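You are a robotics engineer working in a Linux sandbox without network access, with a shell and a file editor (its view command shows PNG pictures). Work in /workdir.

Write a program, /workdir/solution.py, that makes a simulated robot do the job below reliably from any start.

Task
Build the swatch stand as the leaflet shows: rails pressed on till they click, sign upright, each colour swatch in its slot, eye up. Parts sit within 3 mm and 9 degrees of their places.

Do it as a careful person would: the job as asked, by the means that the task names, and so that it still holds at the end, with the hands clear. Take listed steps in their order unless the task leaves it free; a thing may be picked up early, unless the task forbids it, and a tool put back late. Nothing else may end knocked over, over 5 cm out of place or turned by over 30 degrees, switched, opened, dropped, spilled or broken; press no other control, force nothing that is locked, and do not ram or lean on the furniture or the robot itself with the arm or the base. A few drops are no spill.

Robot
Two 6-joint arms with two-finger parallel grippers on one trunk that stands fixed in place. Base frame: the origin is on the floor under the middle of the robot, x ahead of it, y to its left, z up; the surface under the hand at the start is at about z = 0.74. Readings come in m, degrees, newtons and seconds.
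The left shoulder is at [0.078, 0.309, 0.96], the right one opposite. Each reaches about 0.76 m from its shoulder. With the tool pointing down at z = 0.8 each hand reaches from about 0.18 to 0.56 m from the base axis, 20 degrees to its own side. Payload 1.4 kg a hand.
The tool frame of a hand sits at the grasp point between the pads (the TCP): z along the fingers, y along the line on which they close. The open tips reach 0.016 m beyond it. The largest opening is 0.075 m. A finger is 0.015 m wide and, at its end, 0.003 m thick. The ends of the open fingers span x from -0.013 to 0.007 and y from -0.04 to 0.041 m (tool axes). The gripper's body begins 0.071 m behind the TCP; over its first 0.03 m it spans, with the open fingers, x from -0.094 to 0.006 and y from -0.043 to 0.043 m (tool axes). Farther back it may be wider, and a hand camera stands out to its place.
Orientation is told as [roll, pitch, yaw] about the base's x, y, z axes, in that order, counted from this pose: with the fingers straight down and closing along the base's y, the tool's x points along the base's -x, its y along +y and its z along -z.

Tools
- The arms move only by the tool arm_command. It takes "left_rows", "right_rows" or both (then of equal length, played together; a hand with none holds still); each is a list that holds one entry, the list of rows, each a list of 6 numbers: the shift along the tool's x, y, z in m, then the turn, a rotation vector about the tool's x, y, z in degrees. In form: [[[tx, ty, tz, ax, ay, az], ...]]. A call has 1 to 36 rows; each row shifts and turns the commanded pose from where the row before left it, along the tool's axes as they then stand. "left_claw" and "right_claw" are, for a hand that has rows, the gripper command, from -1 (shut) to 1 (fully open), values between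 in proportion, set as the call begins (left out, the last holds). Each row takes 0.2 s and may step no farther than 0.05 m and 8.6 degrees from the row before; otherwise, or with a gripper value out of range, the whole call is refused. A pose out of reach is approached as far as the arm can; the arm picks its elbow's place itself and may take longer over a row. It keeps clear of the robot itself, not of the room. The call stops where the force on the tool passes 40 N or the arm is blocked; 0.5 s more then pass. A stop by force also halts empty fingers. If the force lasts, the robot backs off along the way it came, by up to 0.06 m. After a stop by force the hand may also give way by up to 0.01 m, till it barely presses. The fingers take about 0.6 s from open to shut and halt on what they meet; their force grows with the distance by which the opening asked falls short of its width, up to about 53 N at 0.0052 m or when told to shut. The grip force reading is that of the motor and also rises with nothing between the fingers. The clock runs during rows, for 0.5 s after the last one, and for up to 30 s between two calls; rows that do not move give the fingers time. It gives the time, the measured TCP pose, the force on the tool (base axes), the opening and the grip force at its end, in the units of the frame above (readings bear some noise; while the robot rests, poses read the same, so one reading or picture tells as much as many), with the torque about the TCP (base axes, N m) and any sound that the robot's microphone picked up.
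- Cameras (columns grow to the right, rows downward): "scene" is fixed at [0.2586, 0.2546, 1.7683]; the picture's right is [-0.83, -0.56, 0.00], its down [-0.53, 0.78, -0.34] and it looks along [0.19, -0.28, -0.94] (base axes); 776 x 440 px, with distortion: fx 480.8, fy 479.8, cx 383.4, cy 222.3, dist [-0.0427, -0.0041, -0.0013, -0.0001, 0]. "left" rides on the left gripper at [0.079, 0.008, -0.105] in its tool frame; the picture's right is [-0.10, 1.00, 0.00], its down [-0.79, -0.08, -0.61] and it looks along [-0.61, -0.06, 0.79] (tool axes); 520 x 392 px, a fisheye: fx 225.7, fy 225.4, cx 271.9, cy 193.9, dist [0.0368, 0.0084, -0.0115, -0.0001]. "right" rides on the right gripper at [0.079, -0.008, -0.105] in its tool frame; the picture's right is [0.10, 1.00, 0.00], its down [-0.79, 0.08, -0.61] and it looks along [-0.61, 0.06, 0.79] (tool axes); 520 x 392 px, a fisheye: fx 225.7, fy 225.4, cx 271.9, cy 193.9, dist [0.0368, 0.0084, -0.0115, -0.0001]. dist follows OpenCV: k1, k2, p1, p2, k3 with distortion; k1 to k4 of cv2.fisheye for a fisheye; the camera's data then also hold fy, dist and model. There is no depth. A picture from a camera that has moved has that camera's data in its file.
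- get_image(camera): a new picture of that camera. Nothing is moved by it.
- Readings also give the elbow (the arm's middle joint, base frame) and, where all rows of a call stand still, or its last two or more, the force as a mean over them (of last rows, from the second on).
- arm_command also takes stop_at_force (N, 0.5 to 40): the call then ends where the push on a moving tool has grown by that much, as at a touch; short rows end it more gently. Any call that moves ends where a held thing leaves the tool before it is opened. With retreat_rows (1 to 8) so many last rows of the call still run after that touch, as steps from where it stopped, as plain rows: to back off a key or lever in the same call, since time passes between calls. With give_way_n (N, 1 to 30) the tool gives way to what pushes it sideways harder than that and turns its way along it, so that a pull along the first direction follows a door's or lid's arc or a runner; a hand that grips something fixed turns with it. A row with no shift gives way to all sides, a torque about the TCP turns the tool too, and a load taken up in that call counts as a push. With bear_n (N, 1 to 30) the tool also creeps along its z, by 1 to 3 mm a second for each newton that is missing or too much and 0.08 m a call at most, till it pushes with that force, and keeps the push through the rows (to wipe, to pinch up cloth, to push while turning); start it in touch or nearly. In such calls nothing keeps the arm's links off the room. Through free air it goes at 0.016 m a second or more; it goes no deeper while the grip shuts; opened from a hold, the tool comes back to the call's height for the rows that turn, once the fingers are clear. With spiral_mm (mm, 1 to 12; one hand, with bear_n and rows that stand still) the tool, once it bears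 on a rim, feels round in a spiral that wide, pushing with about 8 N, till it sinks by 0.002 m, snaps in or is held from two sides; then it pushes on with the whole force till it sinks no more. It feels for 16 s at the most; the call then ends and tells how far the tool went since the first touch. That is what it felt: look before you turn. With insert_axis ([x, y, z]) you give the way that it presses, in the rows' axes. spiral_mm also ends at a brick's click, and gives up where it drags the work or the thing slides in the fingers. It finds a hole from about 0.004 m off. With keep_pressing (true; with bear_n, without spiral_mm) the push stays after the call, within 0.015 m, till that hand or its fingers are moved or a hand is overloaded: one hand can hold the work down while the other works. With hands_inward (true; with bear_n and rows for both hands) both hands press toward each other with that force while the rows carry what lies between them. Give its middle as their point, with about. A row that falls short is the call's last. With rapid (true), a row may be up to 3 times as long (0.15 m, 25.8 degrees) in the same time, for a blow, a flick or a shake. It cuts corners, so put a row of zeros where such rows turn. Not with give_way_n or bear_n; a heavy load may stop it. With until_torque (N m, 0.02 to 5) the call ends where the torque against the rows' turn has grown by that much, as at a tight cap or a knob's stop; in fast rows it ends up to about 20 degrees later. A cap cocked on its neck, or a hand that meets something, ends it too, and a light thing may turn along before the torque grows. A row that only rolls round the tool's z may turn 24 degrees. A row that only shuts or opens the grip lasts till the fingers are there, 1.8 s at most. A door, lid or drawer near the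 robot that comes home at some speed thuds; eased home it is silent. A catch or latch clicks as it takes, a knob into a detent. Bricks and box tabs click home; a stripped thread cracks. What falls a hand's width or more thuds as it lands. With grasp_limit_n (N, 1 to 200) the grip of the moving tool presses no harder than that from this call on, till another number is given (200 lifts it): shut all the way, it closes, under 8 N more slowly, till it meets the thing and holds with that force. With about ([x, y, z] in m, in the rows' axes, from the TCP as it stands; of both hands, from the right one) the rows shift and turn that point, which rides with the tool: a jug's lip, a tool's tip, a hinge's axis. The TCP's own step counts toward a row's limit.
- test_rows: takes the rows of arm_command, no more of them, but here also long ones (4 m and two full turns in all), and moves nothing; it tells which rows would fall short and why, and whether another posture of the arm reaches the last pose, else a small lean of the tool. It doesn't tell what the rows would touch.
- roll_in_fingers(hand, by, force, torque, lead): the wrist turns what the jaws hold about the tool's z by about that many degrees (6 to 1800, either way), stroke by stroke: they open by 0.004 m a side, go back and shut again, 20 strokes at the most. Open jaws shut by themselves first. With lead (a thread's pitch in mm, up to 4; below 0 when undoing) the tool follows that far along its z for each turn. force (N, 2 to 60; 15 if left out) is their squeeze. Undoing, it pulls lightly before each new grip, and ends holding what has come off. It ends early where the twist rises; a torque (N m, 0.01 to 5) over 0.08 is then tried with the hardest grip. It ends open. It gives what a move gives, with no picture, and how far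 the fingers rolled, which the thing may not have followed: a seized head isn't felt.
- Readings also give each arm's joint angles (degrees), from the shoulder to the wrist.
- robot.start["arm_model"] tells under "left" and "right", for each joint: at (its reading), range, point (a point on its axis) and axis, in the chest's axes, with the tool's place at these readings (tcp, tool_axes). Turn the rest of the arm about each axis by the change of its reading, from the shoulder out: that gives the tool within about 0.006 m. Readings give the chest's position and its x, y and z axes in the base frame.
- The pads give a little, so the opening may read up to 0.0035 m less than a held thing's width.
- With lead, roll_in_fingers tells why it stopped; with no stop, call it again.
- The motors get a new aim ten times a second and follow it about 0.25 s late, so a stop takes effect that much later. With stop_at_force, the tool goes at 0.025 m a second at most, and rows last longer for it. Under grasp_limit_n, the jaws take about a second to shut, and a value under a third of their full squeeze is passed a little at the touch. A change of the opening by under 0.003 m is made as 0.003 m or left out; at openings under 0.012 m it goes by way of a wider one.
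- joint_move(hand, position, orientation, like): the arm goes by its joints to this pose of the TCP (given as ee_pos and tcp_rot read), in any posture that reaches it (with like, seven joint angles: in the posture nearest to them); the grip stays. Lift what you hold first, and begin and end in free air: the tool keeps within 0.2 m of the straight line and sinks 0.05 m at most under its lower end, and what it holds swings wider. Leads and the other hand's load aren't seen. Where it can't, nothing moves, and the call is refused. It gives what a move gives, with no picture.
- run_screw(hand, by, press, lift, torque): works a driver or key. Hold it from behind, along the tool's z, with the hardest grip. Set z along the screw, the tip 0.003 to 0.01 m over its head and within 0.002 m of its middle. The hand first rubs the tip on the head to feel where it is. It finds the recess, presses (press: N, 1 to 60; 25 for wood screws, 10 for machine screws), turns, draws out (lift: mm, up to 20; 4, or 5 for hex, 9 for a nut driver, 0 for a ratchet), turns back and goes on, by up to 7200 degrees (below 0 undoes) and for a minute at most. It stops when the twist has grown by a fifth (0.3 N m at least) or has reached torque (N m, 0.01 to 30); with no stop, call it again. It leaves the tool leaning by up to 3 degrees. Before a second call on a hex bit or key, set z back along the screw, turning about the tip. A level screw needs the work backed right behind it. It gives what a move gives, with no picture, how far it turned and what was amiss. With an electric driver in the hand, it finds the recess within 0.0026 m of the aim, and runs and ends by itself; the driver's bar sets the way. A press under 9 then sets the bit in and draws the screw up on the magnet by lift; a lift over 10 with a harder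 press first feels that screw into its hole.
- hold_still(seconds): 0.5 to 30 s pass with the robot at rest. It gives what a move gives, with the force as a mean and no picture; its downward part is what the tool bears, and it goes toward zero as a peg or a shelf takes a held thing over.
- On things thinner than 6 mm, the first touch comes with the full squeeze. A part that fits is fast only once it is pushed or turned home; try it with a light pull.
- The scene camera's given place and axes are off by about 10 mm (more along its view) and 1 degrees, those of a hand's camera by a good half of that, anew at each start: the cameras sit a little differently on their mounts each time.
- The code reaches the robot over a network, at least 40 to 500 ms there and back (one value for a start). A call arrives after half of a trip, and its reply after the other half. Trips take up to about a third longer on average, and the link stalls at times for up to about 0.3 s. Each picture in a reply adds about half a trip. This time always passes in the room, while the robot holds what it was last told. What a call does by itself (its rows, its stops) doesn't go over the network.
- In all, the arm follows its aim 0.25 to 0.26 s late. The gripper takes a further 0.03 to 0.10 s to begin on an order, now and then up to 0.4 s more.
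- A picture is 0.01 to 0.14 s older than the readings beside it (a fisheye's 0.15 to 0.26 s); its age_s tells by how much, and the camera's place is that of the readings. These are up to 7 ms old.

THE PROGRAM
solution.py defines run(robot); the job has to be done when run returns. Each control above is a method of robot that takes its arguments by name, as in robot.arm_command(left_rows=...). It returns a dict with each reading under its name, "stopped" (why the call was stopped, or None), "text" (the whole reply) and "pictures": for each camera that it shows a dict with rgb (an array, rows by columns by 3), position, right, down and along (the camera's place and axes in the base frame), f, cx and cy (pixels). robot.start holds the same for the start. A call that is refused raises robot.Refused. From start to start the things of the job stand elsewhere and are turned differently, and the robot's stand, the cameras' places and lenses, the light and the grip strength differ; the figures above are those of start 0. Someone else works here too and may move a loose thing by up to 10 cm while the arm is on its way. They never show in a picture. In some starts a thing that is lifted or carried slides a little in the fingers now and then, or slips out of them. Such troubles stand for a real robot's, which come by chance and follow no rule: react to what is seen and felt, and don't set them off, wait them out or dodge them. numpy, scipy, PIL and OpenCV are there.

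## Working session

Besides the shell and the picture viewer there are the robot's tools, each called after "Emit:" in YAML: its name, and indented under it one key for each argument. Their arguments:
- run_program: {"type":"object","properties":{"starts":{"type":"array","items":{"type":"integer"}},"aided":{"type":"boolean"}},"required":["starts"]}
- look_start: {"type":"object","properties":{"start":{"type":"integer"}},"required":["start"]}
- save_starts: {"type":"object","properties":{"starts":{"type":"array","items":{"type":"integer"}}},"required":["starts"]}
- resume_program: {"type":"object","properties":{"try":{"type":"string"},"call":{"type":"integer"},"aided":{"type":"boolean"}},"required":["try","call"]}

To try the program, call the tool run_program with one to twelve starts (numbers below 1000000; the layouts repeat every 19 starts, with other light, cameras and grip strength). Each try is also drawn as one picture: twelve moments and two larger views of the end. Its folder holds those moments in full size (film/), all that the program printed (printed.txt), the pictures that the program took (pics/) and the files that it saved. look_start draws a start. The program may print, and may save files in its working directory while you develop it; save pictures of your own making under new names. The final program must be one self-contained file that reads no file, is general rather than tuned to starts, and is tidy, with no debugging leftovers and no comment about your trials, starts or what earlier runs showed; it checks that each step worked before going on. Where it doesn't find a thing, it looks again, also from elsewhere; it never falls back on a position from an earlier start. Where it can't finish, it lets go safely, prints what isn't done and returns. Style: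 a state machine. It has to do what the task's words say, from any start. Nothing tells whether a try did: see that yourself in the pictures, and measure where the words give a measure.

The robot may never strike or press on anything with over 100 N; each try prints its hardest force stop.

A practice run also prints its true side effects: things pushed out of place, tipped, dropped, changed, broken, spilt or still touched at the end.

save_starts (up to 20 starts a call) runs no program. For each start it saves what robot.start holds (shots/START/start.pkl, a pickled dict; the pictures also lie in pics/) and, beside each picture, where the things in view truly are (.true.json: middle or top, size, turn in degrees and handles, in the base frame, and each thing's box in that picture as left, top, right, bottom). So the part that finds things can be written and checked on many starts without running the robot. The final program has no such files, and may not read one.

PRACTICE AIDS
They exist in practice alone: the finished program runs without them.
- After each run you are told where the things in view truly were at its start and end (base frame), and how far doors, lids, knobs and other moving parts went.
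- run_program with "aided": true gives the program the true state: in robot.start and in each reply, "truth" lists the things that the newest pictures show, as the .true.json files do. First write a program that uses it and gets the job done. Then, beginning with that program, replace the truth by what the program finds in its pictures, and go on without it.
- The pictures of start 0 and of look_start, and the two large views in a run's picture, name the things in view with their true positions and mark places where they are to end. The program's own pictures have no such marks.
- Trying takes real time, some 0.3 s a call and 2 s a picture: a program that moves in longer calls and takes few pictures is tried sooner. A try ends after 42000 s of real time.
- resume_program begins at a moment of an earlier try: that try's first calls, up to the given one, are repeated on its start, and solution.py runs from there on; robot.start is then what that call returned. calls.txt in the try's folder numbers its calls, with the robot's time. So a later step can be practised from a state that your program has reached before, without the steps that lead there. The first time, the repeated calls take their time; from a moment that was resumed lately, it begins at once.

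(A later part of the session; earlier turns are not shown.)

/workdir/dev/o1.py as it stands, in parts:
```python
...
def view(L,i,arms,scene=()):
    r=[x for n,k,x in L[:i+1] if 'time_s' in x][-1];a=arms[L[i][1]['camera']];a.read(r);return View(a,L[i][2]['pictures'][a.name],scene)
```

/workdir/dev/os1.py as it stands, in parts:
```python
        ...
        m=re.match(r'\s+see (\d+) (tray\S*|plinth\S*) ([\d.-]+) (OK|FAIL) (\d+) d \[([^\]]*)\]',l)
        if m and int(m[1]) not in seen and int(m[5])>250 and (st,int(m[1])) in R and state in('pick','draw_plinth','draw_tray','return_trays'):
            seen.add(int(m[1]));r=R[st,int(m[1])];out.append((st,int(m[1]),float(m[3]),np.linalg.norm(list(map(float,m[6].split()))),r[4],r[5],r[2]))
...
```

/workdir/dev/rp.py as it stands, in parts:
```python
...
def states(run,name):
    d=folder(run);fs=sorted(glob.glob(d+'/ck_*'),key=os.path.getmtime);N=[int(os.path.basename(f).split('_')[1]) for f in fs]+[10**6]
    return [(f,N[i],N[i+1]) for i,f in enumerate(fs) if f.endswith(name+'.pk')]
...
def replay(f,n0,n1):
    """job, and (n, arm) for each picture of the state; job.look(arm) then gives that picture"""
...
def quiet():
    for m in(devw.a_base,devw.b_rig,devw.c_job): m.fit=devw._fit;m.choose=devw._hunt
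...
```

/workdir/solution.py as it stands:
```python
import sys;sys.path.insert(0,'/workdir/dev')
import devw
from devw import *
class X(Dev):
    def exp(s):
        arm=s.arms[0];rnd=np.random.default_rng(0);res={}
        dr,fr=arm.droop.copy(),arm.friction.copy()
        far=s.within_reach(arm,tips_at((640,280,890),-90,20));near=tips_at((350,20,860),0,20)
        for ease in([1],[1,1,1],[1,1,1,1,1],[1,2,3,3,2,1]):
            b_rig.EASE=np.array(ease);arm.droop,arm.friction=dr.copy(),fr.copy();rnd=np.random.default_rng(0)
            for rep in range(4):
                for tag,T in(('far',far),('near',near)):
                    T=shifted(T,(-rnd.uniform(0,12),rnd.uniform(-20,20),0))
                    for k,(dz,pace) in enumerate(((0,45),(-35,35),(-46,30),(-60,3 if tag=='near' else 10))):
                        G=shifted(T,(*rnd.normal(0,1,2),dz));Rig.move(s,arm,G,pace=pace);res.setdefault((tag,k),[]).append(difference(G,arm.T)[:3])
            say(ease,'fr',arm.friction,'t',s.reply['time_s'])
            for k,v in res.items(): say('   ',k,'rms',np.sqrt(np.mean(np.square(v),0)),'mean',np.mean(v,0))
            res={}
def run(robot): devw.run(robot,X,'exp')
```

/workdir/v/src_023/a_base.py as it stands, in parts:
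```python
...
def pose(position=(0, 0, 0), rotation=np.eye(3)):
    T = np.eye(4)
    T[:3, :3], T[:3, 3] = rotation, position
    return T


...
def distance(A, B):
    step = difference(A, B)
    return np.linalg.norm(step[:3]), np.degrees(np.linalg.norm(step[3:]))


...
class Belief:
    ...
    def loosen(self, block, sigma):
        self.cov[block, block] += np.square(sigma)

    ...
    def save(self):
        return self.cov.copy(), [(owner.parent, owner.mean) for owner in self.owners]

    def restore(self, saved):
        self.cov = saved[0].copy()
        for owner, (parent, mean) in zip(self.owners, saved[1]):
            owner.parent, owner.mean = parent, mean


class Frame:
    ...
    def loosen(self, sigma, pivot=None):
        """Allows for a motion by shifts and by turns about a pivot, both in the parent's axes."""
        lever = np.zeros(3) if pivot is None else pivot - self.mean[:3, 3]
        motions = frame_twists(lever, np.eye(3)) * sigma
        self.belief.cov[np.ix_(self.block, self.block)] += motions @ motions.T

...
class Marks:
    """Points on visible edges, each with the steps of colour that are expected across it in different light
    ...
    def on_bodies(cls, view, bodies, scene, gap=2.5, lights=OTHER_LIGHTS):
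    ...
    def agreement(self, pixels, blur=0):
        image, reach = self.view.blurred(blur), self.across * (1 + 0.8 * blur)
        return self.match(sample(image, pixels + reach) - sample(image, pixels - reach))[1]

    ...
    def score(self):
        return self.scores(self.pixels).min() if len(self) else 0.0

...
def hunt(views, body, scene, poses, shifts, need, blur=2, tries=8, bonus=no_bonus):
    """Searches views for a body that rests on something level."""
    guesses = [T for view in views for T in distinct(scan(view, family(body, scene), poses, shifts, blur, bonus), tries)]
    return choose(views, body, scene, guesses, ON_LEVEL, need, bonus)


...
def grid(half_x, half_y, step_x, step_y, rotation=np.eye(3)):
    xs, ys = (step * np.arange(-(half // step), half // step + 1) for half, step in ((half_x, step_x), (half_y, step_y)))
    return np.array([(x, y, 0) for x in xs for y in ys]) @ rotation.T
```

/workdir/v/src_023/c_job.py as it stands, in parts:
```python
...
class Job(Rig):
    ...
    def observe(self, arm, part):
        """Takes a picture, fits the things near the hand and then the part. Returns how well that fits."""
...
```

```bash
cd /workdir; sed -n 380,730p src/c_job.py
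```

```text
        """Looks at a part that lies to see which way its slots or its eye point."""
        part = self.todo[0]
        middle, things = apply(part.T, part.height / 2 * UP), self.scene + self.unseen
        for turn, reach, side, arm in product((0, 25, -25, 50, -50), (190, 230), (90, -90), self.arms):
            T = looking_at(middle, yaw_of(part.T) + side + turn, 25, reach)
            if arm.room(T) > 5 and clearance(apply(T, gripper_points(75)), things) > 10:
                self.park(self.other(arm))
                self.travel(arm, T, 75)
                self.observe(arm, part)
                self.turn_over(self.look(arm), part, 0.1)
                break
        return self.pick

    def grasps(self, part):
        """Ways to take a part from above, cheapest first: cost, place, bite, yaw, lean and tilt."""
        deepest = min(max(rest_frame(part)[2] - 3, 4), dict(rail=22, swatch=14, sign=16)[part.kind])
        if part.kind == "rail":
            spots = (0, 30, 60) if standing(part) else (55, 70, 85)
            places = {side * x: (x - spots[0]) / 10 for x in spots for side in (-1, 1)}
        else:
            places = {0: 0} if standing(part) else {-12: 0, -18: 1, -5: 2}
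        tilts = (-3, 0, 3) if part.parent else range(-33, 34, 3)
        return sorted((places[x] + abs(tilt) / 2 + abs(lean - LEAN) / 8 + 12 * (deepest / bite - 1), x, bite, yaw, lean, tilt)
                      for x, bite, yaw, lean, tilt in product(places, np.linspace(deepest, 3, 6), (0, 180), (LEAN, 5, -10), tilts))

    @staticmethod
    def rights(arm, part, T):
        """Whether handing a part over from a grasp leaves it more upright in the other hand."""
        if part.kind == "rail":
            return T[0, 3] * T[0, 0] < 0 and T[2, 1] * arm.side < 0.5
        return T[2, 0] > 0.7 and T[2, 3] < part.height / 2

    def serves(self, grasp):
        """Whether a grasp suits what comes after it."""
        arm, part, T = grasp.arm, grasp.part, grasp.T
        if not standing(part):
            return self.rights(arm, part, T)
        if grasp.poor:
            return part.kind == "rail"
        if part is not self.sign and T[0, 0] < 0:
            T = pose(rotation=rz(180)) @ T
        return T[0, 0] > 0 and arm.room(part.holder.T @ part.seat @ self.upright(T)) > 0

    @staticmethod
    def upright(T):
        """A grasp as it is once the jaws have set the part's faces along their own."""
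        return tips_at(apply(T, TIPS), 180, -np.degrees(np.arcsin(T[2, 0])))

    def plan_grasp(self, part, least=np.inf):
        """The cheapest grasp of a part that is within reach and clear of its neighbours, if there is one."""
        rest, width, height = rest_frame(part)
        best, things = None, self.scene + self.unseen
        for (cost, x, bite, yaw, lean, tilt), arm in product(self.grasps(part), self.arms):
            if cost >= least:
                break
            grasp = Grasp(arm, part, rest @ tips_at((x, 0, height - bite - width / 2 * abs(rx(tilt)[2, 1])), yaw, lean, tilt),
                          rest[:3, :3] @ rz(yaw) @ rx(tilt) @ UP, width, bite < min(7, height - 1) or abs(x) > 30 and standing(part))
            way = [grasp.before(step) for step in (0, 10, 25)]
            if min(arm.room(way[0]), arm.room(way[2])) < 3 or not self.serves(grasp):
                continue
            for opening in np.minimum(width + np.array([16, 10, 24]), 75):
                gap = min(clearance(apply(T, gripper_points(opening)), things) for T in way)
                total = cost + 4 * max(0, 2.5 - gap) ** 2 + 0.2 * max(0, 6 - gap) + max(0, 3 - arm.room(way[0]) / 10)
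                if gap > 0 and total < least:
                    best, least, grasp.opening, grasp.cost = grasp, total, opening, total
                    self.info = (x, bite, yaw, lean, tilt, gap)
        return best

    def close_in(self, grasp, far=60):
        """Brings the open jaws around a part, guided by pictures."""
        arm, part = grasp.arm, grasp.part
        self.travel(arm, self.within_reach(arm, grasp.before(far)), grasp.opening)
        for step, within in ((25, 2.5), (0, 1.5), (None, None)):
            self.observe(arm, part)
            if step == 0:
                self.settle(arm, grasp.before(25), 2.5, 1)
            if step is not None:
                self.move(arm, grasp.before(step), pace=10 + step)
        self.settle(arm, grasp.before(0), 1.5, 2)

    def shut(self, grasp):
        self.grip(grasp.arm, 0)
        if not grasp.width - 3 < grasp.arm.opening < grasp.width + 6:
            self.grip(grasp.arm, grasp.opening)
            raise Trouble(f"the {grasp.part.name} is not between the fingers", grasp.part)

    def take(self, grasp):
        """Shuts the jaws, which sets the part's faces along their own."""
        arm, part = grasp.arm, grasp.part
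        self.shut(grasp)
        T = inv(arm.T) @ part.T
        face = T[:3, np.abs(T[1, :3]).argmax()]
        turn = Rotation.align_vectors([(0, 1, 0)], [face * np.sign(face[1])])[0].as_matrix()
        T = shifted(pose(rotation=turn) @ shifted(T, -TIPS), TIPS)
        T[1, 3] -= apply(T, (0, 0, part.height / 2))[1]
        part.put(arm, T, IN_JAWS)
        arm.held, arm.grip_width = part, grasp.width

    def let_go(self, arm, holder, sigma):
        part, arm.held = arm.held, None
        part.put(holder, inv(holder.T) @ part.T if holder else part.T, sigma)
        self.grip(arm, min(arm.grip_width + 14, 75))

    def pick(self):
        part = self.todo[0]
        in_tray = part.parent in self.trays.values()
        grasp = self.plan_grasp(part, 8 if in_tray else np.inf)
        if not grasp and in_tray:
            return self.draw_tray
        if not grasp:
            raise Trouble("there is no way to take the " + part.name, part)
        self.note("grasp", part.name, grasp.cost, grasp.arm.name, grasp.opening, np.round(self.info, 1))
        arm = self.arm = grasp.arm
        self.park(self.other(arm))
        self.close_in(grasp)
        self.take(grasp)
        if part.kind == "rail" and self.at_seat(part):
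            return self.press
        if grasp.poor:
            return self.pull_free
        start = arm.T
        self.move(arm, self.within_reach(arm, shifted(start, 18 * UP)), pace=6, free=False, rest=0)
        self.move(arm, self.within_reach(arm, shifted(start, 65 * UP)), rest=1)
        return self.next_part

    def pull_free(self):
        """Slides a rail that is hemmed in to where the fingers have room beside it."""
        arm, part = self.arm, self.arm.held
        held, start, things = part.mean, part.T, self.obstacles(arm)
        foot = apply(start @ rest_frame(part)[0], [(x, y * rest_frame(part)[1], 5) for x in np.linspace(-99, 99, 23) for y in (-0.5, 0.5)])
        least, shift, part.parent = np.inf, np.zeros(3), None
        for step in sorted(grid(20, 30, 20, 10, rz(yaw_of(start))), key=np.linalg.norm)[1:]:
            if arm.room(shifted(arm.T, step)) > 2 and min(side_room(foot + step * share, things) for share in (0.5, 1)) > 2:
                part.mean = shifted(start, step)
                grasp = self.plan_grasp(part, least - 1)
                if grasp:
                    least, shift = grasp.cost, step
        part.parent, part.mean = arm, held
        self.note("pull", shift, least)
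        self.move(arm, shifted(arm.T, shift), pace=6, free=False)
        self.let_go(arm, None, ON_LEVEL)
        self.move(arm, self.within_reach(arm, shifted(arm.T, 50 * UP)))
        self.observe(arm, part)
        return self.pick

    def hand_over(self):
        """Turns a part that lay on its side halfway up and lets the other hand take it from its own side."""
        giver, taker, part = self.arm, self.other(self.arm), self.arm.held
        stage = pose((HAND_OVER_X, 0, HAND_OVER_Z), rx(45 * giver.side))
        rest, width, height = rest_frame(part, -giver.side * giver.T[:3, 1] if part.kind == "rail" else part.T[:3, 2])
        place = min((stage @ pose(rotation=rz(yaw)) @ inv(rest) for yaw in (0, 180)), key=lambda T: (T @ inv(part.mean))[2, 2])
        spot = (-8, 0, max(height - 20, 3)) if part.kind == "rail" else (0, 0, height - 14)
        grasp = Grasp(taker, part, inv(place) @ stage @ tips_at(spot, 0, LEAN), rest[:3, 2], width, False)
        grasp.opening = width + 20
        self.travel(giver, place @ inv(part.mean))
        self.observe(giver, part)
        if part.kind == "rail":
            self.travel(taker, self.within_reach(taker, grasp.before(70)), grasp.opening)
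            if self.turn_over(self.look(taker), part, 12):
                raise Trouble(f"the {part.name} is the other way up")
        self.close_in(grasp, 70)
        self.take(grasp)
        giver.held = None
        self.grip(giver, min(giver.grip_width + 24, 75))
        self.move(giver, giver.T @ pose((0, 0, -40)), giver.T @ pose((0, 0, -90)), pace=15)
        self.park(giver)
        self.observe(taker, part)
        return self.next_part

    def put_on_table(self, arm):
        """Sets what a hand holds down on a free place."""
        part = arm.held
        rest = rest_frame(part, -arm.T[:3, 2])[0]
        points, things = self.outline(arm, 60), self.obstacles(arm)
        poses = [pose((x, y * arm.side, TABLE_Z), rz(yaw)) @ inv(rest) @ inv(part.mean)
                 for x, y, yaw in product((310, 270), (290, 350, 230, 410), (90, -90, 0, 180))]
        T = max(poses, key=lambda T: min(arm.room(T), clearance(apply(shifted(T, 25 * UP), points), things),
                                         side_room(apply(T @ part.mean, part.points), things), 15))
        self.park(self.other(arm))
        self.travel(arm, shifted(T, 50 * UP))
        self.move(arm, shifted(T, -2 * UP), pace=6, free=False)
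        part.mean = inv(arm.T) @ T @ part.mean
        self.let_go(arm, None, ON_LEVEL)
        self.move(arm, shifted(arm.T, 60 * UP))
        return part

    def set_down(self):
        """Lays down a part that has to be taken another way."""
        self.observe(self.arm, self.put_on_table(self.arm))
        return self.next_part

    # ------------------------------------------------------------ placing parts

    def over_seat(self, part, height):
        """The tool pose that holds a part this far above its seat."""
        return part.holder.T @ shifted(part.seat, height * UP) @ inv(part.mean)

    def offset(self, part):
        """Shift (mm) and turn (degrees) of a part from its seat, in its holder's axes."""
        T = inv(part.holder.T) @ part.T
        step = difference(part.seat, T @ pose(rotation=rz(180 * (T[0, 0] < 0 and part is not self.sign))))
        return np.r_[step[:3], np.degrees(step[3:])]

    def at_seat(self, part):
        return np.all(np.abs(self.offset(part)) < ((3, 3, 7, 8, 4, 3) if part.kind == "rail" else (2.5, 2.5, 4, 8.5, 5, 5)))

    def carry(self):
        """Brings a part over its seat, while the other hand watches how it sits in the fingers."""
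        arm, part, self.placing = self.arm, self.arm.held, True
        if part is not self.sign and self.over_seat(part, 0)[0, 0] > 0:
            part.mean = part.mean @ pose(rotation=rz(180))
        watcher = self.other(arm)
        self.travel(arm, self.within_reach(arm, self.over_seat(part, part.depth + 55)))
        self.travel(watcher, watching(apply(part.T, (0, 0, 20)), watcher.side), 0)
        seen = self.observe(watcher, part)
        self.observe(arm, part)
        self.move(arm, self.over_seat(part, part.depth + 15))
        seen += self.observe(watcher, part)
        self.observe(arm, part)
        if not seen and self.troubles < 2:
            raise Trouble(f"the {part.name} is not to be seen in the fingers")
        return self.insert

    def insert(self):
        arm, part = self.arm, self.arm.held
        self.move(arm, self.over_seat(part, part.depth + 4))
        self.observe(arm, part)
        self.note("off", self.offset(part))
        self.settle(arm, self.over_seat(part, part.depth + 4), 1.2, 2)
        if distance(arm.T, self.over_seat(part, part.depth + 4))[0] > 6:
            raise Trouble(f"the {part.name} cannot be brought over its seat")
        self.move(arm, self.over_seat(part, 0), pace=3, free=False)
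        self.note("in", self.offset(part))
        return self.feel

    def feel(self):
        """Circles and twists a part that stands on the rim, at one spot after the other, till it sinks in."""
        arm, part = self.arm, self.arm.held
        rim, spots = self.offset(part)[2], list(FEELING_SPOTS)
        while (here := self.offset(part))[2] > part.depth - 5.5:
            if not spots:
                raise Trouble(f"the {part.name} does not go in")
            spot = spots.pop(0)
            middle = np.r_[here[:2] if here[2] < min(rim - 0.8, part.depth - 2) else spot, min(here[2], part.depth)]
            way = [pose(middle + 2 * rz(angle)[:, 1], rz(2 * np.sin(np.radians(1.5 * angle)))) for angle in range(0, 481, 30)]
            self.move(arm, *[part.holder.T @ part.seat @ T @ inv(part.mean) for T in (*way, pose(middle))], load=4.5)
            self.note("felt", spot, self.offset(part))
        return self.press if part.kind == "rail" else self.release

    def press(self):
        for force in (29, 37):
            if not self.clicks:
                self.push(self.arm, [*np.linspace(5, force, 7), force, force, force / 2, 2])
        if not self.clicks:
            raise Trouble(f"the {self.arm.held.name} does not click")
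        return self.release

    def release(self):
        arm, part = self.arm, self.arm.held
        self.plinth.loosen(PUSHED)
        self.move(arm, shifted(arm.T, -self.offset(part)[2] * UP), free=False)
        self.note("let go", self.offset(part))
        self.let_go(arm, part.holder, IN_SLOT)
        part.put(part.holder, part.seat, CLICKED if part.kind == "rail" else LET_GO)
        self.move(arm, shifted(arm.T, 45 * UP), pace=15)
        return self.check

    def in_place(self, part):
        """Looks at a part from the stand's front."""
        left = self.arms[0]
        T = watching(apply(part.T, (0, 0, part.height - 5)), left.side)
        if distance(left.T, T)[0] > 25:
            self.travel(left, T, 0)
        seen = self.observe(left, part)
        self.note("left", seen, self.offset(part))
        return seen and self.at_seat(part)

    def check(self):
        """A rail has shown by its click that it is home; anything else has to be seen in its place."""
        part = self.todo[0]
        if part.kind == "rail":
            self.plinth.bars.append((shifted(part.seat, max(part.height - 16, 4) * UP), part.width))
        elif not self.in_place(part):
            raise Trouble(f"the {part.name} is not in its place", part)
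        self.done.append(self.todo.pop(0))
        self.troubles = self.clicks = 0
        return self.next_part

    # ------------------------------------------------------------ ending and recovering

    def inspect(self):
        """Looks at every loose part of the finished stand once more."""
        self.park(self.arms[1])
        for part in sorted((part for part in self.done if part.kind != "rail"), key=lambda part: part.seat[0, 3]):
            part.put(part.holder, part.seat, LET_GO)
            if not self.in_place(part):
                self.done.remove(part)
                self.todo.append(part)
                raise Trouble(f"the {part.name} has left its place", part)
        return self.finish

    def finish(self):
        for arm in self.arms:
            self.park(arm)

    def give_up(self):
        for arm in self.arms:
            if arm.held:
                self.put_on_table(arm)
        return self.finish

    def back_off(self):
        """Gets both hands clear; what they hold stays in them. After repeated trouble the arms are trusted less."""
        for arm in sorted(self.arms, key=lambda arm: bool(arm.held)):
            if self.troubles > 1:
                self.belief.fade(arm.block[:12], 0.9, np.r_[OFFSET_SIGMA, SAG_SIGMA])
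            if arm.held:
                self.move(arm, self.within_reach(arm, shifted(arm.T, 50 * UP)), pace=15)
            elif clearance(apply(arm.T, gripper_points(round(arm.opening))), self.scene) < 20:
                self.move(arm, self.within_reach(arm, shifted(arm.T, -50 * arm.T[:3, 2])), pace=15)
            self.park(arm)
        if self.troubles > PATIENCE:
            return self.give_up
        return self.search if self.todo or self.done else self.find_trays

    def step(self, state):
        return state()

    def run(self, state=None):
        state = state or self.calibrate
        while state:
            try:
                state = self.step(state)
            except (Trouble, self.robot.Refused) as trouble:
                self.note("TROUBLE", trouble)
                self.troubles += 1
                lost = getattr(trouble, "lost", None)
                if lost and lost.parent not in self.arms and lost not in self.lost:
                    self.lost.append(lost)
                state = self.back_off if self.troubles <= PATIENCE + 3 else None
        if self.todo or not self.done:
            print("Not done:", ", ".join(part.name for part in self.todo) or "everything")
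```

```bash
cd /workdir; cat dev/rp.py; cat dev/devw.py; cat dev/stub.sh; cat dev/mk.py; cat dev/pv.py
```

```text
"""replay helpers"""
from pv import *
sys.path.insert(0,'/workdir/src');from c_job import *
import devw;sys.modules['wrap']=devw
np.set_printoptions(precision=2,suppress=True,linewidth=200)
def ck(d,n=None):
    fs=sorted(glob.glob(d+'/ck_*'));fs=[f for f in fs if n is None or int(os.path.basename(f).split('_')[1])<=n];f=fs[-1]
    return pickle.load(open(f,'rb'))[0],int(os.path.basename(f).split('_')[1])
def picture(r,name): p=r['pictures'][name];return {**p,'rgb':cv2.imdecode(p['rgb'],1)}
def rebuild(s):
    """today's geometry on an old checkpoint"""
    B=Belief()
    for b in s.scene+s.unseen+[s.plinth,s.sign]: b.normals=getattr(b,'normals',np.eye(3));b.kind=getattr(b,'kind',b.name)
    for b,new in [(s.plinth,make_plinth(B)),(s.sign,make_sign(B))]+[(r,make_rail(B,k)) for k,r in s.rails.items()]+[(w,make_swatch(B)) for w in s.swatches]:
        if new.name=='swatch': new.colour[:]=b.colour[0]
        for a in('normals','low','high','colour','points','tangents','holes'): setattr(b,a,getattr(new,a))
def calls(d):
    if d not in CALLS: CALLS[d]={k:(nm,kw,r) for k,nm,kw,r in recs(d+'/calls.pk')}
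    return CALLS[d]
def states(run,name):
    d=folder(run);fs=sorted(glob.glob(d+'/ck_*'),key=os.path.getmtime);N=[int(os.path.basename(f).split('_')[1]) for f in fs]+[10**6]
    return [(f,N[i],N[i+1]) for i,f in enumerate(fs) if f.endswith(name+'.pk')]
class Rep:
    def get_image(s,camera): return {'pictures':{camera:picture(s.r,camera)}}
def replay(f,n0,n1):
    """job, and (n, arm) for each picture of the state; job.look(arm) then gives that picture"""
    s=pickle.load(open(f,'rb'))[0];rebuild(s);s.__class__=Job;s.robot=Rep();C=calls(os.path.dirname(f));s.play=lambda *a,**k:True
    def gen():
        for k in range(n0+1,min(n1,max(C))+1):
            nm,kw,r=C[k]
            if nm!='get_image':
                for a in s.arms:a.read(r)
            elif not(k+2 in C and C[k+2][1]==kw and all(not any(x) for x in list(C[k+1][1].values())[0][0])):
                s.robot.r=r;yield k,[a for a in s.arms if a.name==kw['camera']][0]
    return s,gen()
def around(view,body,half=45,sc=5,text='',scene=None):
    c=np.clip(view.project(apply(body.T,(0,0,body.height/2))).astype(int),half,(520-half,392-half))
    return draw(view,[Marks.on_bodies(view,[body],scene or [body])],sc,(*(c-half),*(c+half)),text)
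def quiet():
    for m in(devw.a_base,devw.b_rig,devw.c_job): m.fit=devw._fit;m.choose=devw._hunt
CALLS={}
def case(run,n):
    """job state just before picture n (earlier pictures since the checkpoint are skipped), and the view"""
    d=folder(run);s,n0=ck(d,n-1);rebuild(s)
    if d not in CALLS: CALLS[d]={k:(nm,kw,r) for k,nm,kw,r in recs(d+'/calls.pk')}
    for k in range(n0+1,n):
        nm,kw,r=CALLS[d][k]
        if nm!='get_image':
            for a in s.arms:a.read(r)
    nm,kw,r=CALLS[d][n];arm=[a for a in s.arms if a.name==kw['camera']][0]
    return s,arm,View(arm,picture(r,arm.name),s.scene)
def draw(view,marks,sc=3,crop=(40,20,480,280),text=''):
    im=cv2.resize(view.rgb[:,:,::-1].astype(np.uint8),None,fx=sc,fy=sc,interpolation=cv2.INTER_CUBIC)
    for m in marks:
        for u,g in zip(m.pixels,m.agreement(m.pixels) if len(m) else []): cv2.circle(im,tuple(((u+.5)*sc*16-8).astype(int)),int(6+3*sc),(0,255,0) if g>.4 else (0,0,255),-1,cv2.LINE_AA,4)
    x0,y0,x1,y1=[int(c*sc) for c in crop];im=np.ascontiguousarray(im[y0:y1,x0:x1][::-1,::-1]);cv2.putText(im,text,(5,16),0,.5,(0,255,255),1);return im
"""development wrapper: logs calls, fits and checkpoints"""
import sys,os,time,pickle,json,traceback,glob
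os.environ['OMP_NUM_THREADS']=os.environ['OPENBLAS_NUM_THREADS']='1'
sys.path[:0]=['/workdir/src','/workdir/dev']
import a_base,b_rig,c_job
from c_job import *
cv2.setNumThreads(1)
np.set_printoptions(precision=1,suppress=True,linewidth=220)
SKIP=2;N=[0];LAST=[None];JOB=[None];IM={}
def say(*a):
    with open('say.txt','a') as f: print(*[round(float(x),2) if isinstance(x,(float,np.floating)) else x for x in a],file=f)
class Proxy:
    def __init__(s,robot): s.robot=robot;s.start=robot.start;s.Refused=robot.Refused
    def __getattr__(s,name):
        def f(**kw):
            r=getattr(s.robot,name)(**kw);N[0]+=1;LAST[0]=r
            rec={k:v for k,v in r.items() if k!='pictures'}
            if 'pictures' in r and r['pictures']:
                rec['pictures']={c:{**p,'rgb':cv2.imencode('.jpg',p['rgb'],[1,97,cv2.IMWRITE_JPEG_SAMPLING_FACTOR,cv2.IMWRITE_JPEG_SAMPLING_FACTOR_444])[1]} for c,p in r['pictures'].items()}
            with open('calls.pk','ab') as g: pickle.dump((N[0],name,kw,rec),g)
            return r
        return f
def overlay(view,marks,tag,q):
    n=getattr(view,'n',N[0])
    with open('marks.pk','ab') as g: pickle.dump((n,tag,q,marks.pixels.astype(np.float32),marks.agreement(marks.pixels).astype(np.float16) if len(marks) else []),g)
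_fit=a_base.fit;_hunt=a_base.choose;depth=[0]
def fit(view,frames,mk,need,**k):
    rel=[inv(view.arm.T)@f.T for f in frames];R=view.arm.T[:3,:3]
    q=_fit(view,frames,mk,need,**k)
    if not depth[0]:
        for f,A in list(zip(frames,rel))[:1]:
            d=difference(A,inv(view.arm.T)@f.T);m=mk();say('   see',getattr(view,'n',N[0]),f.name+'+'*(len(frames)>1),q,'OK' if q>=need else 'FAIL',len(m),'d',R@d[:3],np.degrees(R@d[3:]))
        overlay(view,m,frames[0].name,q)
    return q
def hunt(views,body,scene,*a,**k):
    depth[0]+=1
    try: q=_hunt(views,body,scene,*a,**k)
    finally: depth[0]-=1
    if q: say('   hunt',N[0],body.name,q,body.T[:3,3],yaw_of(body.T),'up',body.T[:3,2])
    if q:
        for v in views[:1] if len(views)==1 or body.holder else []: overlay(v,Marks.on_bodies(v,[body],list({*scene,body})),body.name,q)
    return q
for m in(a_base,b_rig,c_job): m.fit=fit;m.choose=hunt
class Dev(Job):
    def note(s,*a): say('  #',*a)
    def look(s,arm):
        v=super().look(arm);v.n=N[0];s.truth=LAST[0].get('truth');return v
    def play(s,arm,commands,opening=None,rest=3,**o):
        s.q0=arm.joints;ok=super().play(arm,commands,opening,rest,**o);r=s.reply
        ex=[l for l in r['text'].split('\n') if l.strip() and not any(l.startswith(k) for k in('time_s','left_','right_','chest','left joints','right joints'))]
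        if not getattr(s,'inmove',0) or ex or not ok: say('  ',N[0],arm.name[0],'play',o or '',arm.T[:3,3],'F',r[arm.name+'_force'],'op',arm.opening,r['stopped'] or '',ex or '')
        return ok
    def move(s,arm,*T,**o):
        s.inmove=1;dr,fr=arm.droop.copy(),arm.friction.copy()
        for t in T:
            if arm.room(t)<0: say('   !! unreachable',t[:3,3],arm.inverse(t))
        ok=super().move(arm,*T,**o);s.inmove=0;d=difference(T[-1],arm.T)
        with open('moves.pk','ab') as g: pickle.dump(dict(n=N[0],h=arm.name,q0=s.q0,q=arm.joints,goal=arm.aim(T[-1]),cmd=arm.inverse(arm.command)[0],head=arm.heading,droop=dr,fr=fr,ok=ok,o=o,held=bool(arm.held),mean=arm.mean),g)
        say('  ',N[0],arm.name[0],'to',T[-1][:3,3],'err',d[:3],np.degrees(d[3:]),'F',np.round(s.reply[arm.name+'_force']),'op',arm.opening)
        return ok
    def step(s,state):
        rb=s.robot;s.robot=None;rp=s.reply;s.reply={k:v for k,v in rp.items() if k!='pictures'}
        vw=s.views;s.views={}
        c=s.__class__;s.__class__=Dev;pickle.dump((s,state.__name__),open(f'ck_{N[0]:04d}_{state.__name__}.pk','wb'));s.robot=rb;s.__class__=c;s.views=vw
        say('==',N[0],state.__name__,'t',s.reply['time_s'],'cpu',time.process_time())
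        if state.__name__=='back_off' and s.todo and SKIP and s.troubles>=SKIP and not any(a.held for a in s.arms) and s.todo[0].kind=='swatch':
            p=s.todo.pop(0);s.troubles=0;say('  # SKIP',p.name);s.lost=[t for t in s.lost if t is not p];s.scene.remove(p)
            if not s.todo: return s.finish
        return super().step(state)
def resume(robot):
    """the checkpoint whose clock matches robot.start, if any"""
    if not os.path.exists('/workdir/dev/resume.txt'): return None
    for f in open('/workdir/dev/resume.txt').read().split():
        for g in glob.glob('/workdir/runs/'+f):
            s,name=pickle.load(open(g,'rb'))
            if robot.start.get('time_s',1)>0:
                N[0]=int(os.path.basename(g).split('_')[1]);return s,name
def run(robot,cls=Dev,first=None):
    p=Proxy(robot);got=resume(robot)
    if got: s,name=got;s.__class__=cls;s.robot=p;state=getattr(s,first or name)
    else: s=cls(p);state=None
    try: s.run(state)
    except Exception: say(traceback.format_exc());print(traceback.format_exc()[-150:])
    for a in s.arms: say(a.name,'off',np.degrees(a.mean[:6]),'sag',np.degrees(a.mean[6:12]),'fr',a.friction,'mount',a.camera.mean[:3,3])
    say('end',N[0],'t',s.reply['time_s'],'cpu',time.process_time(),'plinth',s.plinth.T[:3,3],yaw_of(s.plinth.T))
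printf "import sys;sys.path.insert(0,'/workdir/dev')\nfrom devw import run\n" > /workdir/solution.py
"""builds the self-contained program"""
import re,sys
a,b,c=[open(f'/workdir/src/{n}.py').read() for n in('a_base','b_rig','c_job')]
b=b.split('\n',1)[1];c=c.split('\n',1)[1]
t=a.rstrip()+'\n\n'+b.rstrip()+'\n\n'+c.rstrip()+'\n'
t=re.sub(r'    def note\(self, \*words\):\n        pass\n\n','',t)
t=re.sub(r'    def step\(self, state\):\n        return state\(\)\n\n','',t)
t=''.join(l for l in t.splitlines(True) if not l.strip().startswith(('self.note(','self.info =')))
t=t.replace('self.step(state)','state()').replace('def run(self, state=None):\n        state = state or self.calibrate','def run(self):\n        state = self.calibrate')
t+='\n\ndef run(robot):\n    Job(robot).run()\n'
compile(t,'s','exec');assert 'note(' not in t
open(sys.argv[1] if len(sys.argv)>1 else '/workdir/solution.py','w').write(t);print(len(t.splitlines()),'lines')
"""pv.py run scale cols idx... : logged pictures with fit marks, turned by 180 degrees -> v/a.png ; idx may be n, n:x0,y0,x1,y1 ; -n = no marks"""
import sys,pickle,cv2,numpy as np,glob,os
from lm import montage
def recs(p):
    out=[]
    if os.path.exists(p):
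      with open(p,'rb') as f:
        while 1:
            try: out.append(pickle.load(f))
            except EOFError: break
    return out
def folder(r): return sorted(glob.glob(f'/workdir/runs/{r}'))[-1]
def pics(d):
    return {n:{c:{**p,'rgb':p['rgb']} for c,p in r['pictures'].items()} for n,_,_,r in recs(d+'/calls.pk') if 'pictures' in r}
if __name__=='__main__':
    os.system('rm -f /workdir/v/a.png');sc,cols=float(sys.argv[2]),int(sys.argv[3]);ims=[];crop=(40,20,480,280);d=None;auto=0
    for a in [sys.argv[1]]+sys.argv[4:]:
        if 'start' in a: d=folder(a);P=pics(d);M=recs(d+'/marks.pk');continue
        if a[0]=='c': auto=int(a[1:]);continue
        if ',' in a: auto=0;crop=tuple(map(int,a.split(',')));continue
        n=min(P,key=lambda k:abs(k-abs(int(a))));p=list(P[n].values())[0];im=cv2.imdecode(p['rgb'],1)[:,:,::-1]
        im=cv2.resize(((im/255.)**.85*255).astype(np.uint8),None,fx=sc,fy=sc,interpolation=cv2.INTER_CUBIC);t=str(n)
        for k,tag,q,px,ag in {m[1]:m for m in sorted((m for m in M if m[0]==n),key=lambda m:m[2])}.values():
            if k==n and a[0]!='-':
                t+=f' {tag[:8]} {q:.2f}'
                for u,g in zip(px,ag): cv2.circle(im,tuple(((u+.5)*sc*16-8).astype(int)),int(6+3*sc),(0,255,0) if g>.4 else (0,0,255),-1,cv2.LINE_AA,4)
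        if auto:
            c=np.clip([m[3] for m in M if m[0]==n and len(m[3])][-1].mean(0).astype(int),auto,(520-auto,392-auto));crop=(*(c-auto),*(c+auto))
        x0,y0,x1,y1=[int(c*sc) for c in crop];im=np.ascontiguousarray(im[y0:y1,x0:x1][::-1,::-1]);cv2.putText(im,t,(5,16),0,.5,(0,255,255),1);ims.append(im)
    cv2.imwrite('/workdir/v/a.png',montage(ims,cols))
```

```bash
cd /workdir/dev; sh stub.sh; cat > kt0.py <<'EOF'
from rp import *
quiet()
def stats(s,view,bodies):
    m=Marks.on_bodies(view,bodies,s.scene)
    if not len(m): return 'none'
    a=m.agreement(m.pixels);return f'n{len(m):4d} min {m.score():.2f} mean {a.mean():.2f} ev {np.sum(a-.3):5.0f}'
def kt(s,view,bodies):
    body,start,before=bodies[0],s.belief.save(),bodies[0].T;arm=view.arm;rel=inv(arm.T)@body.T
    def d(): x=distance(rel,inv(arm.T)@body.T);return f'd {x[0]:.1f} {x[1]:.1f}'
    sc=s.see(view,*bodies,need=-1);out=[stats(s,view,bodies)+' '+d()];keep=s.belief.save()
    if sc<.72:
        s.belief.restore(start);body.loosen(PUSHED);s.see(view,*bodies,need=-1);out.append(stats(s,view,bodies)+' '+d())
        s.belief.restore(start);s.belief.loosen(arm.block[12:],6*PLAY_SIGMA);s.see(view,*bodies,need=-1);out.append(stats(s,view,bodies)+' '+d())
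        s.belief.restore(start)
        poses=[pose(before[:3,3],rz(t)@before[:3,:3]) for t in range(-24,25,4)]
        h=hunt([view],body,s.scene,poses,grid(110,110,5,5),0.3);out.append(f'H{h:.2f} '+stats(s,view,bodies)+' '+d())
        print(s.tag,body.name,' | '.join(out),flush=True)
    s.belief.restore(keep if sc>.4 else start)
Job.keep_track=kt
for a in sys.argv[1:]:
    run,ns=a.split(':');ns=[int(x) for x in ns.split(',')]
    for f,n0,n1 in states(run,''):
        if any(n0<n<=n1 for n in ns):
            s,gen=replay(f,n0,n1);name=f.split('_',3)[-1][:-3]
            if name=='carry': s.placing=True
            for k,arm in gen:
                s.tag=f'{run[-3:]} {k} {name}'
                if name=='pick': s.arm=arm
                s.observe(arm,s.todo[0] if name!='draw_plinth' else s.plinth)
                if k>=max(n for n in ns if n0<n<=n1): break
EOF
export OMP_NUM_THREADS=1; time python3 kt0.py 023_start210:119,155 023_start205:50,421,425 023_start209:417,435 023_start206:171,465 023_start208:47,56 023_start207:50 023_start213:34 023_start201:330
```

```text
210 114 pick high rail n 114 min 0.68 mean 0.81 ev    58 d 1.1 0.4 | n 112 min 0.66 mean 0.80 ev    56 d 1.3 0.2 | n 111 min 0.65 mean 0.80 ev    56 d 1.4 0.3 | H0.62 n 111 min 0.68 mean 0.81 ev    56 d 1.3 0.2
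210 119 pick high rail n 117 min 0.13 mean 0.62 ev    37 d 0.8 0.2 | n 118 min 0.13 mean 0.62 ev    37 d 0.8 0.1 | n 113 min 0.19 mean 0.64 ev    39 d 3.6 0.2 | H0.00 n 120 min 0.13 mean 0.62 ev    38 d 0.0 0.0
210 155 pick high rail n 115 min 0.12 mean 0.62 ev    37 d 0.2 0.0 | n 114 min 0.12 mean 0.62 ev    37 d 0.3 0.1 | n 111 min 0.15 mean 0.62 ev    36 d 2.7 0.1 | H0.00 n 116 min 0.12 mean 0.62 ev    37 d 0.0 0.0
205 48 pick low rail n 277 min 0.69 mean 0.69 ev   109 d 0.5 0.2 | n 277 min 0.68 mean 0.69 ev   109 d 0.8 0.2 | n 276 min 0.69 mean 0.69 ev   109 d 1.1 0.4 | H0.66 n 275 min 0.68 mean 0.69 ev   107 d 0.9 0.2
205 50 pick low rail n 278 min 0.02 mean 0.02 ev   -78 d 0.5 0.2 | n 283 min 0.02 mean 0.02 ev   -78 d 1.9 0.2 | n 281 min 0.61 mean 0.63 ev    92 d 42.3 8.1 | H0.81 n 237 min 0.85 mean 0.87 ev   135 d 40.3 0.4
205 417 pick tray n 563 min 0.53 mean 0.68 ev   215 d 1.6 0.3 | n 567 min 0.53 mean 0.68 ev   218 d 2.0 0.2 | n 564 min 0.54 mean 0.68 ev   216 d 2.2 0.2 | H0.56 n 566 min 0.54 mean 0.69 ev   219 d 3.0 0.5
205 419 pick tray n 583 min 0.55 mean 0.71 ev   236 d 0.8 0.1 | n 584 min 0.57 mean 0.71 ev   242 d 1.0 0.2 | n 584 min 0.56 mean 0.71 ev   240 d 1.5 0.3 | H0.60 n 585 min 0.58 mean 0.72 ev   243 d 1.3 0.3
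205 421 pick tray n 566 min 0.55 mean 0.71 ev   234 d 0.8 0.1 | n 569 min 0.55 mean 0.71 ev   236 d 0.7 0.2 | n 572 min 0.55 mean 0.71 ev   236 d 1.2 0.3 | H0.68 n 434 min 0.76 mean 0.80 ev   216 d 18.4 0.4
205 425 pick tray n 560 min 0.41 mean 0.60 ev   166 d 8.8 0.5 | n 559 min 0.41 mean 0.60 ev   166 d 9.1 0.4 | n 558 min 0.41 mean 0.60 ev   168 d 8.4 0.6 | H0.52 n 551 min 0.50 mean 0.65 ev   193 d 21.2 0.4
209 412 pick tray n 561 min 0.56 mean 0.68 ev   215 d 1.1 0.2 | n 563 min 0.56 mean 0.68 ev   214 d 1.2 0.2 | n 562 min 0.56 mean 0.68 ev   214 d 1.4 0.2 | H0.57 n 562 min 0.57 mean 0.69 ev   217 d 1.3 0.3
209 414 pick tray n 569 min 0.60 mean 0.72 ev   239 d 0.7 0.2 | n 572 min 0.61 mean 0.73 ev   245 d 0.9 0.2 | n 570 min 0.61 mean 0.73 ev   243 d 1.1 0.2 | H0.63 n 571 min 0.60 mean 0.72 ev   242 d 1.1 0.2
209 417 pick tray n 569 min 0.61 mean 0.74 ev   248 d 0.8 0.2 | n 565 min 0.61 mean 0.74 ev   246 d 0.8 0.2 | n 570 min 0.61 mean 0.73 ev   247 d 1.2 0.2 | H0.78 n 432 min 0.82 mean 0.82 ev   227 d 17.8 0.5
209 435 pick tray n 554 min 0.40 mean 0.58 ev   157 d 7.5 0.5 | n 552 min 0.41 mean 0.59 ev   159 d 7.7 0.4 | n 542 min 0.57 mean 0.67 ev   203 d 16.6 0.9 | H0.60 n 551 min 0.58 mean 0.67 ev   205 d 20.0 0.7
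206 171 carry plinth n 611 min 0.06 mean 0.06 ev  -144 d 2.7 0.5 | n 611 min 0.06 mean 0.06 ev  -148 d 2.7 0.7 | n 553 min 0.31 mean 0.32 ev     9 d 32.1 11.4 | H0.70 n 659 min 0.71 mean 0.71 ev   270 d 54.1 12.6
206 465 pick tray n 320 min 0.37 mean 0.79 ev   157 d 9.0 1.5 | n 324 min 0.42 mean 0.79 ev   160 d 9.9 1.4 | n 316 min 0.42 mean 0.81 ev   163 d 15.5 2.2 | H0.58 n 326 min 0.39 mean 0.79 ev   160 d 13.9 2.1
208 47 pick low rail n 264 min 0.09 mean 0.28 ev    -6 d 2.4 0.4 | n 266 min 0.10 mean 0.28 ev    -6 d 2.5 0.3 | n 246 min 0.71 mean 0.72 ev   103 d 17.0 3.1 | H0.68 n 245 min 0.71 mean 0.72 ev   102 d 16.4 0.6
208 51 pick low rail n 270 min 0.18 mean 0.26 ev   -11 d 9.5 1.2 | n 272 min 0.25 mean 0.27 ev    -7 d 9.6 0.3 | n 235 min 0.68 mean 0.69 ev    92 d 23.5 4.3 | H0.66 n 235 min 0.69 mean 0.70 ev    94 d 22.3 0.6
208 56 pick low rail n 278 min 0.05 mean 0.05 ev   -70 d 3.7 0.6 | n 270 min 0.04 mean 0.04 ev   -71 d 5.4 0.5 | n 245 min 0.26 mean 0.30 ev     0 d 33.6 6.2 | H0.70 n 180 min 0.74 mean 0.75 ev    81 d 43.8 0.6
207 50 draw_plinth plinth n 349 min 0.02 mean 0.02 ev   -97 d 4.0 0.7 | n 340 min 0.03 mean 0.03 ev   -92 d 5.2 0.7 | n 299 min 0.08 mean 0.12 ev   -52 d 36.7 6.8 | H0.82 n 369 min 0.84 mean 0.85 ev   204 d 68.8 0.8
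213 34 draw_plinth plinth n 399 min 0.06 mean 0.07 ev   -94 d 1.1 0.2 | n 392 min 0.30 mean 0.36 ev    22 d 22.4 2.1 | n 374 min 0.34 mean 0.34 ev    16 d 20.9 3.8 | H0.90 n 373 min 0.91 mean 0.92 ev   230 d 30.0 0.9
201 330 draw_plinth plinth n 382 min 0.02 mean 0.02 ev  -107 d 2.4 0.5 | n 382 min 0.02 mean 0.02 ev  -107 d 2.2 0.3 | n 340 min 0.58 mean 0.59 ev    98 d 46.9 4.8 | H0.74 n 338 min 0.76 mean 0.76 ev   157 d 58.5 2.4
real	0m38.647s
user	0m37.024s
sys	0m1.512s
```

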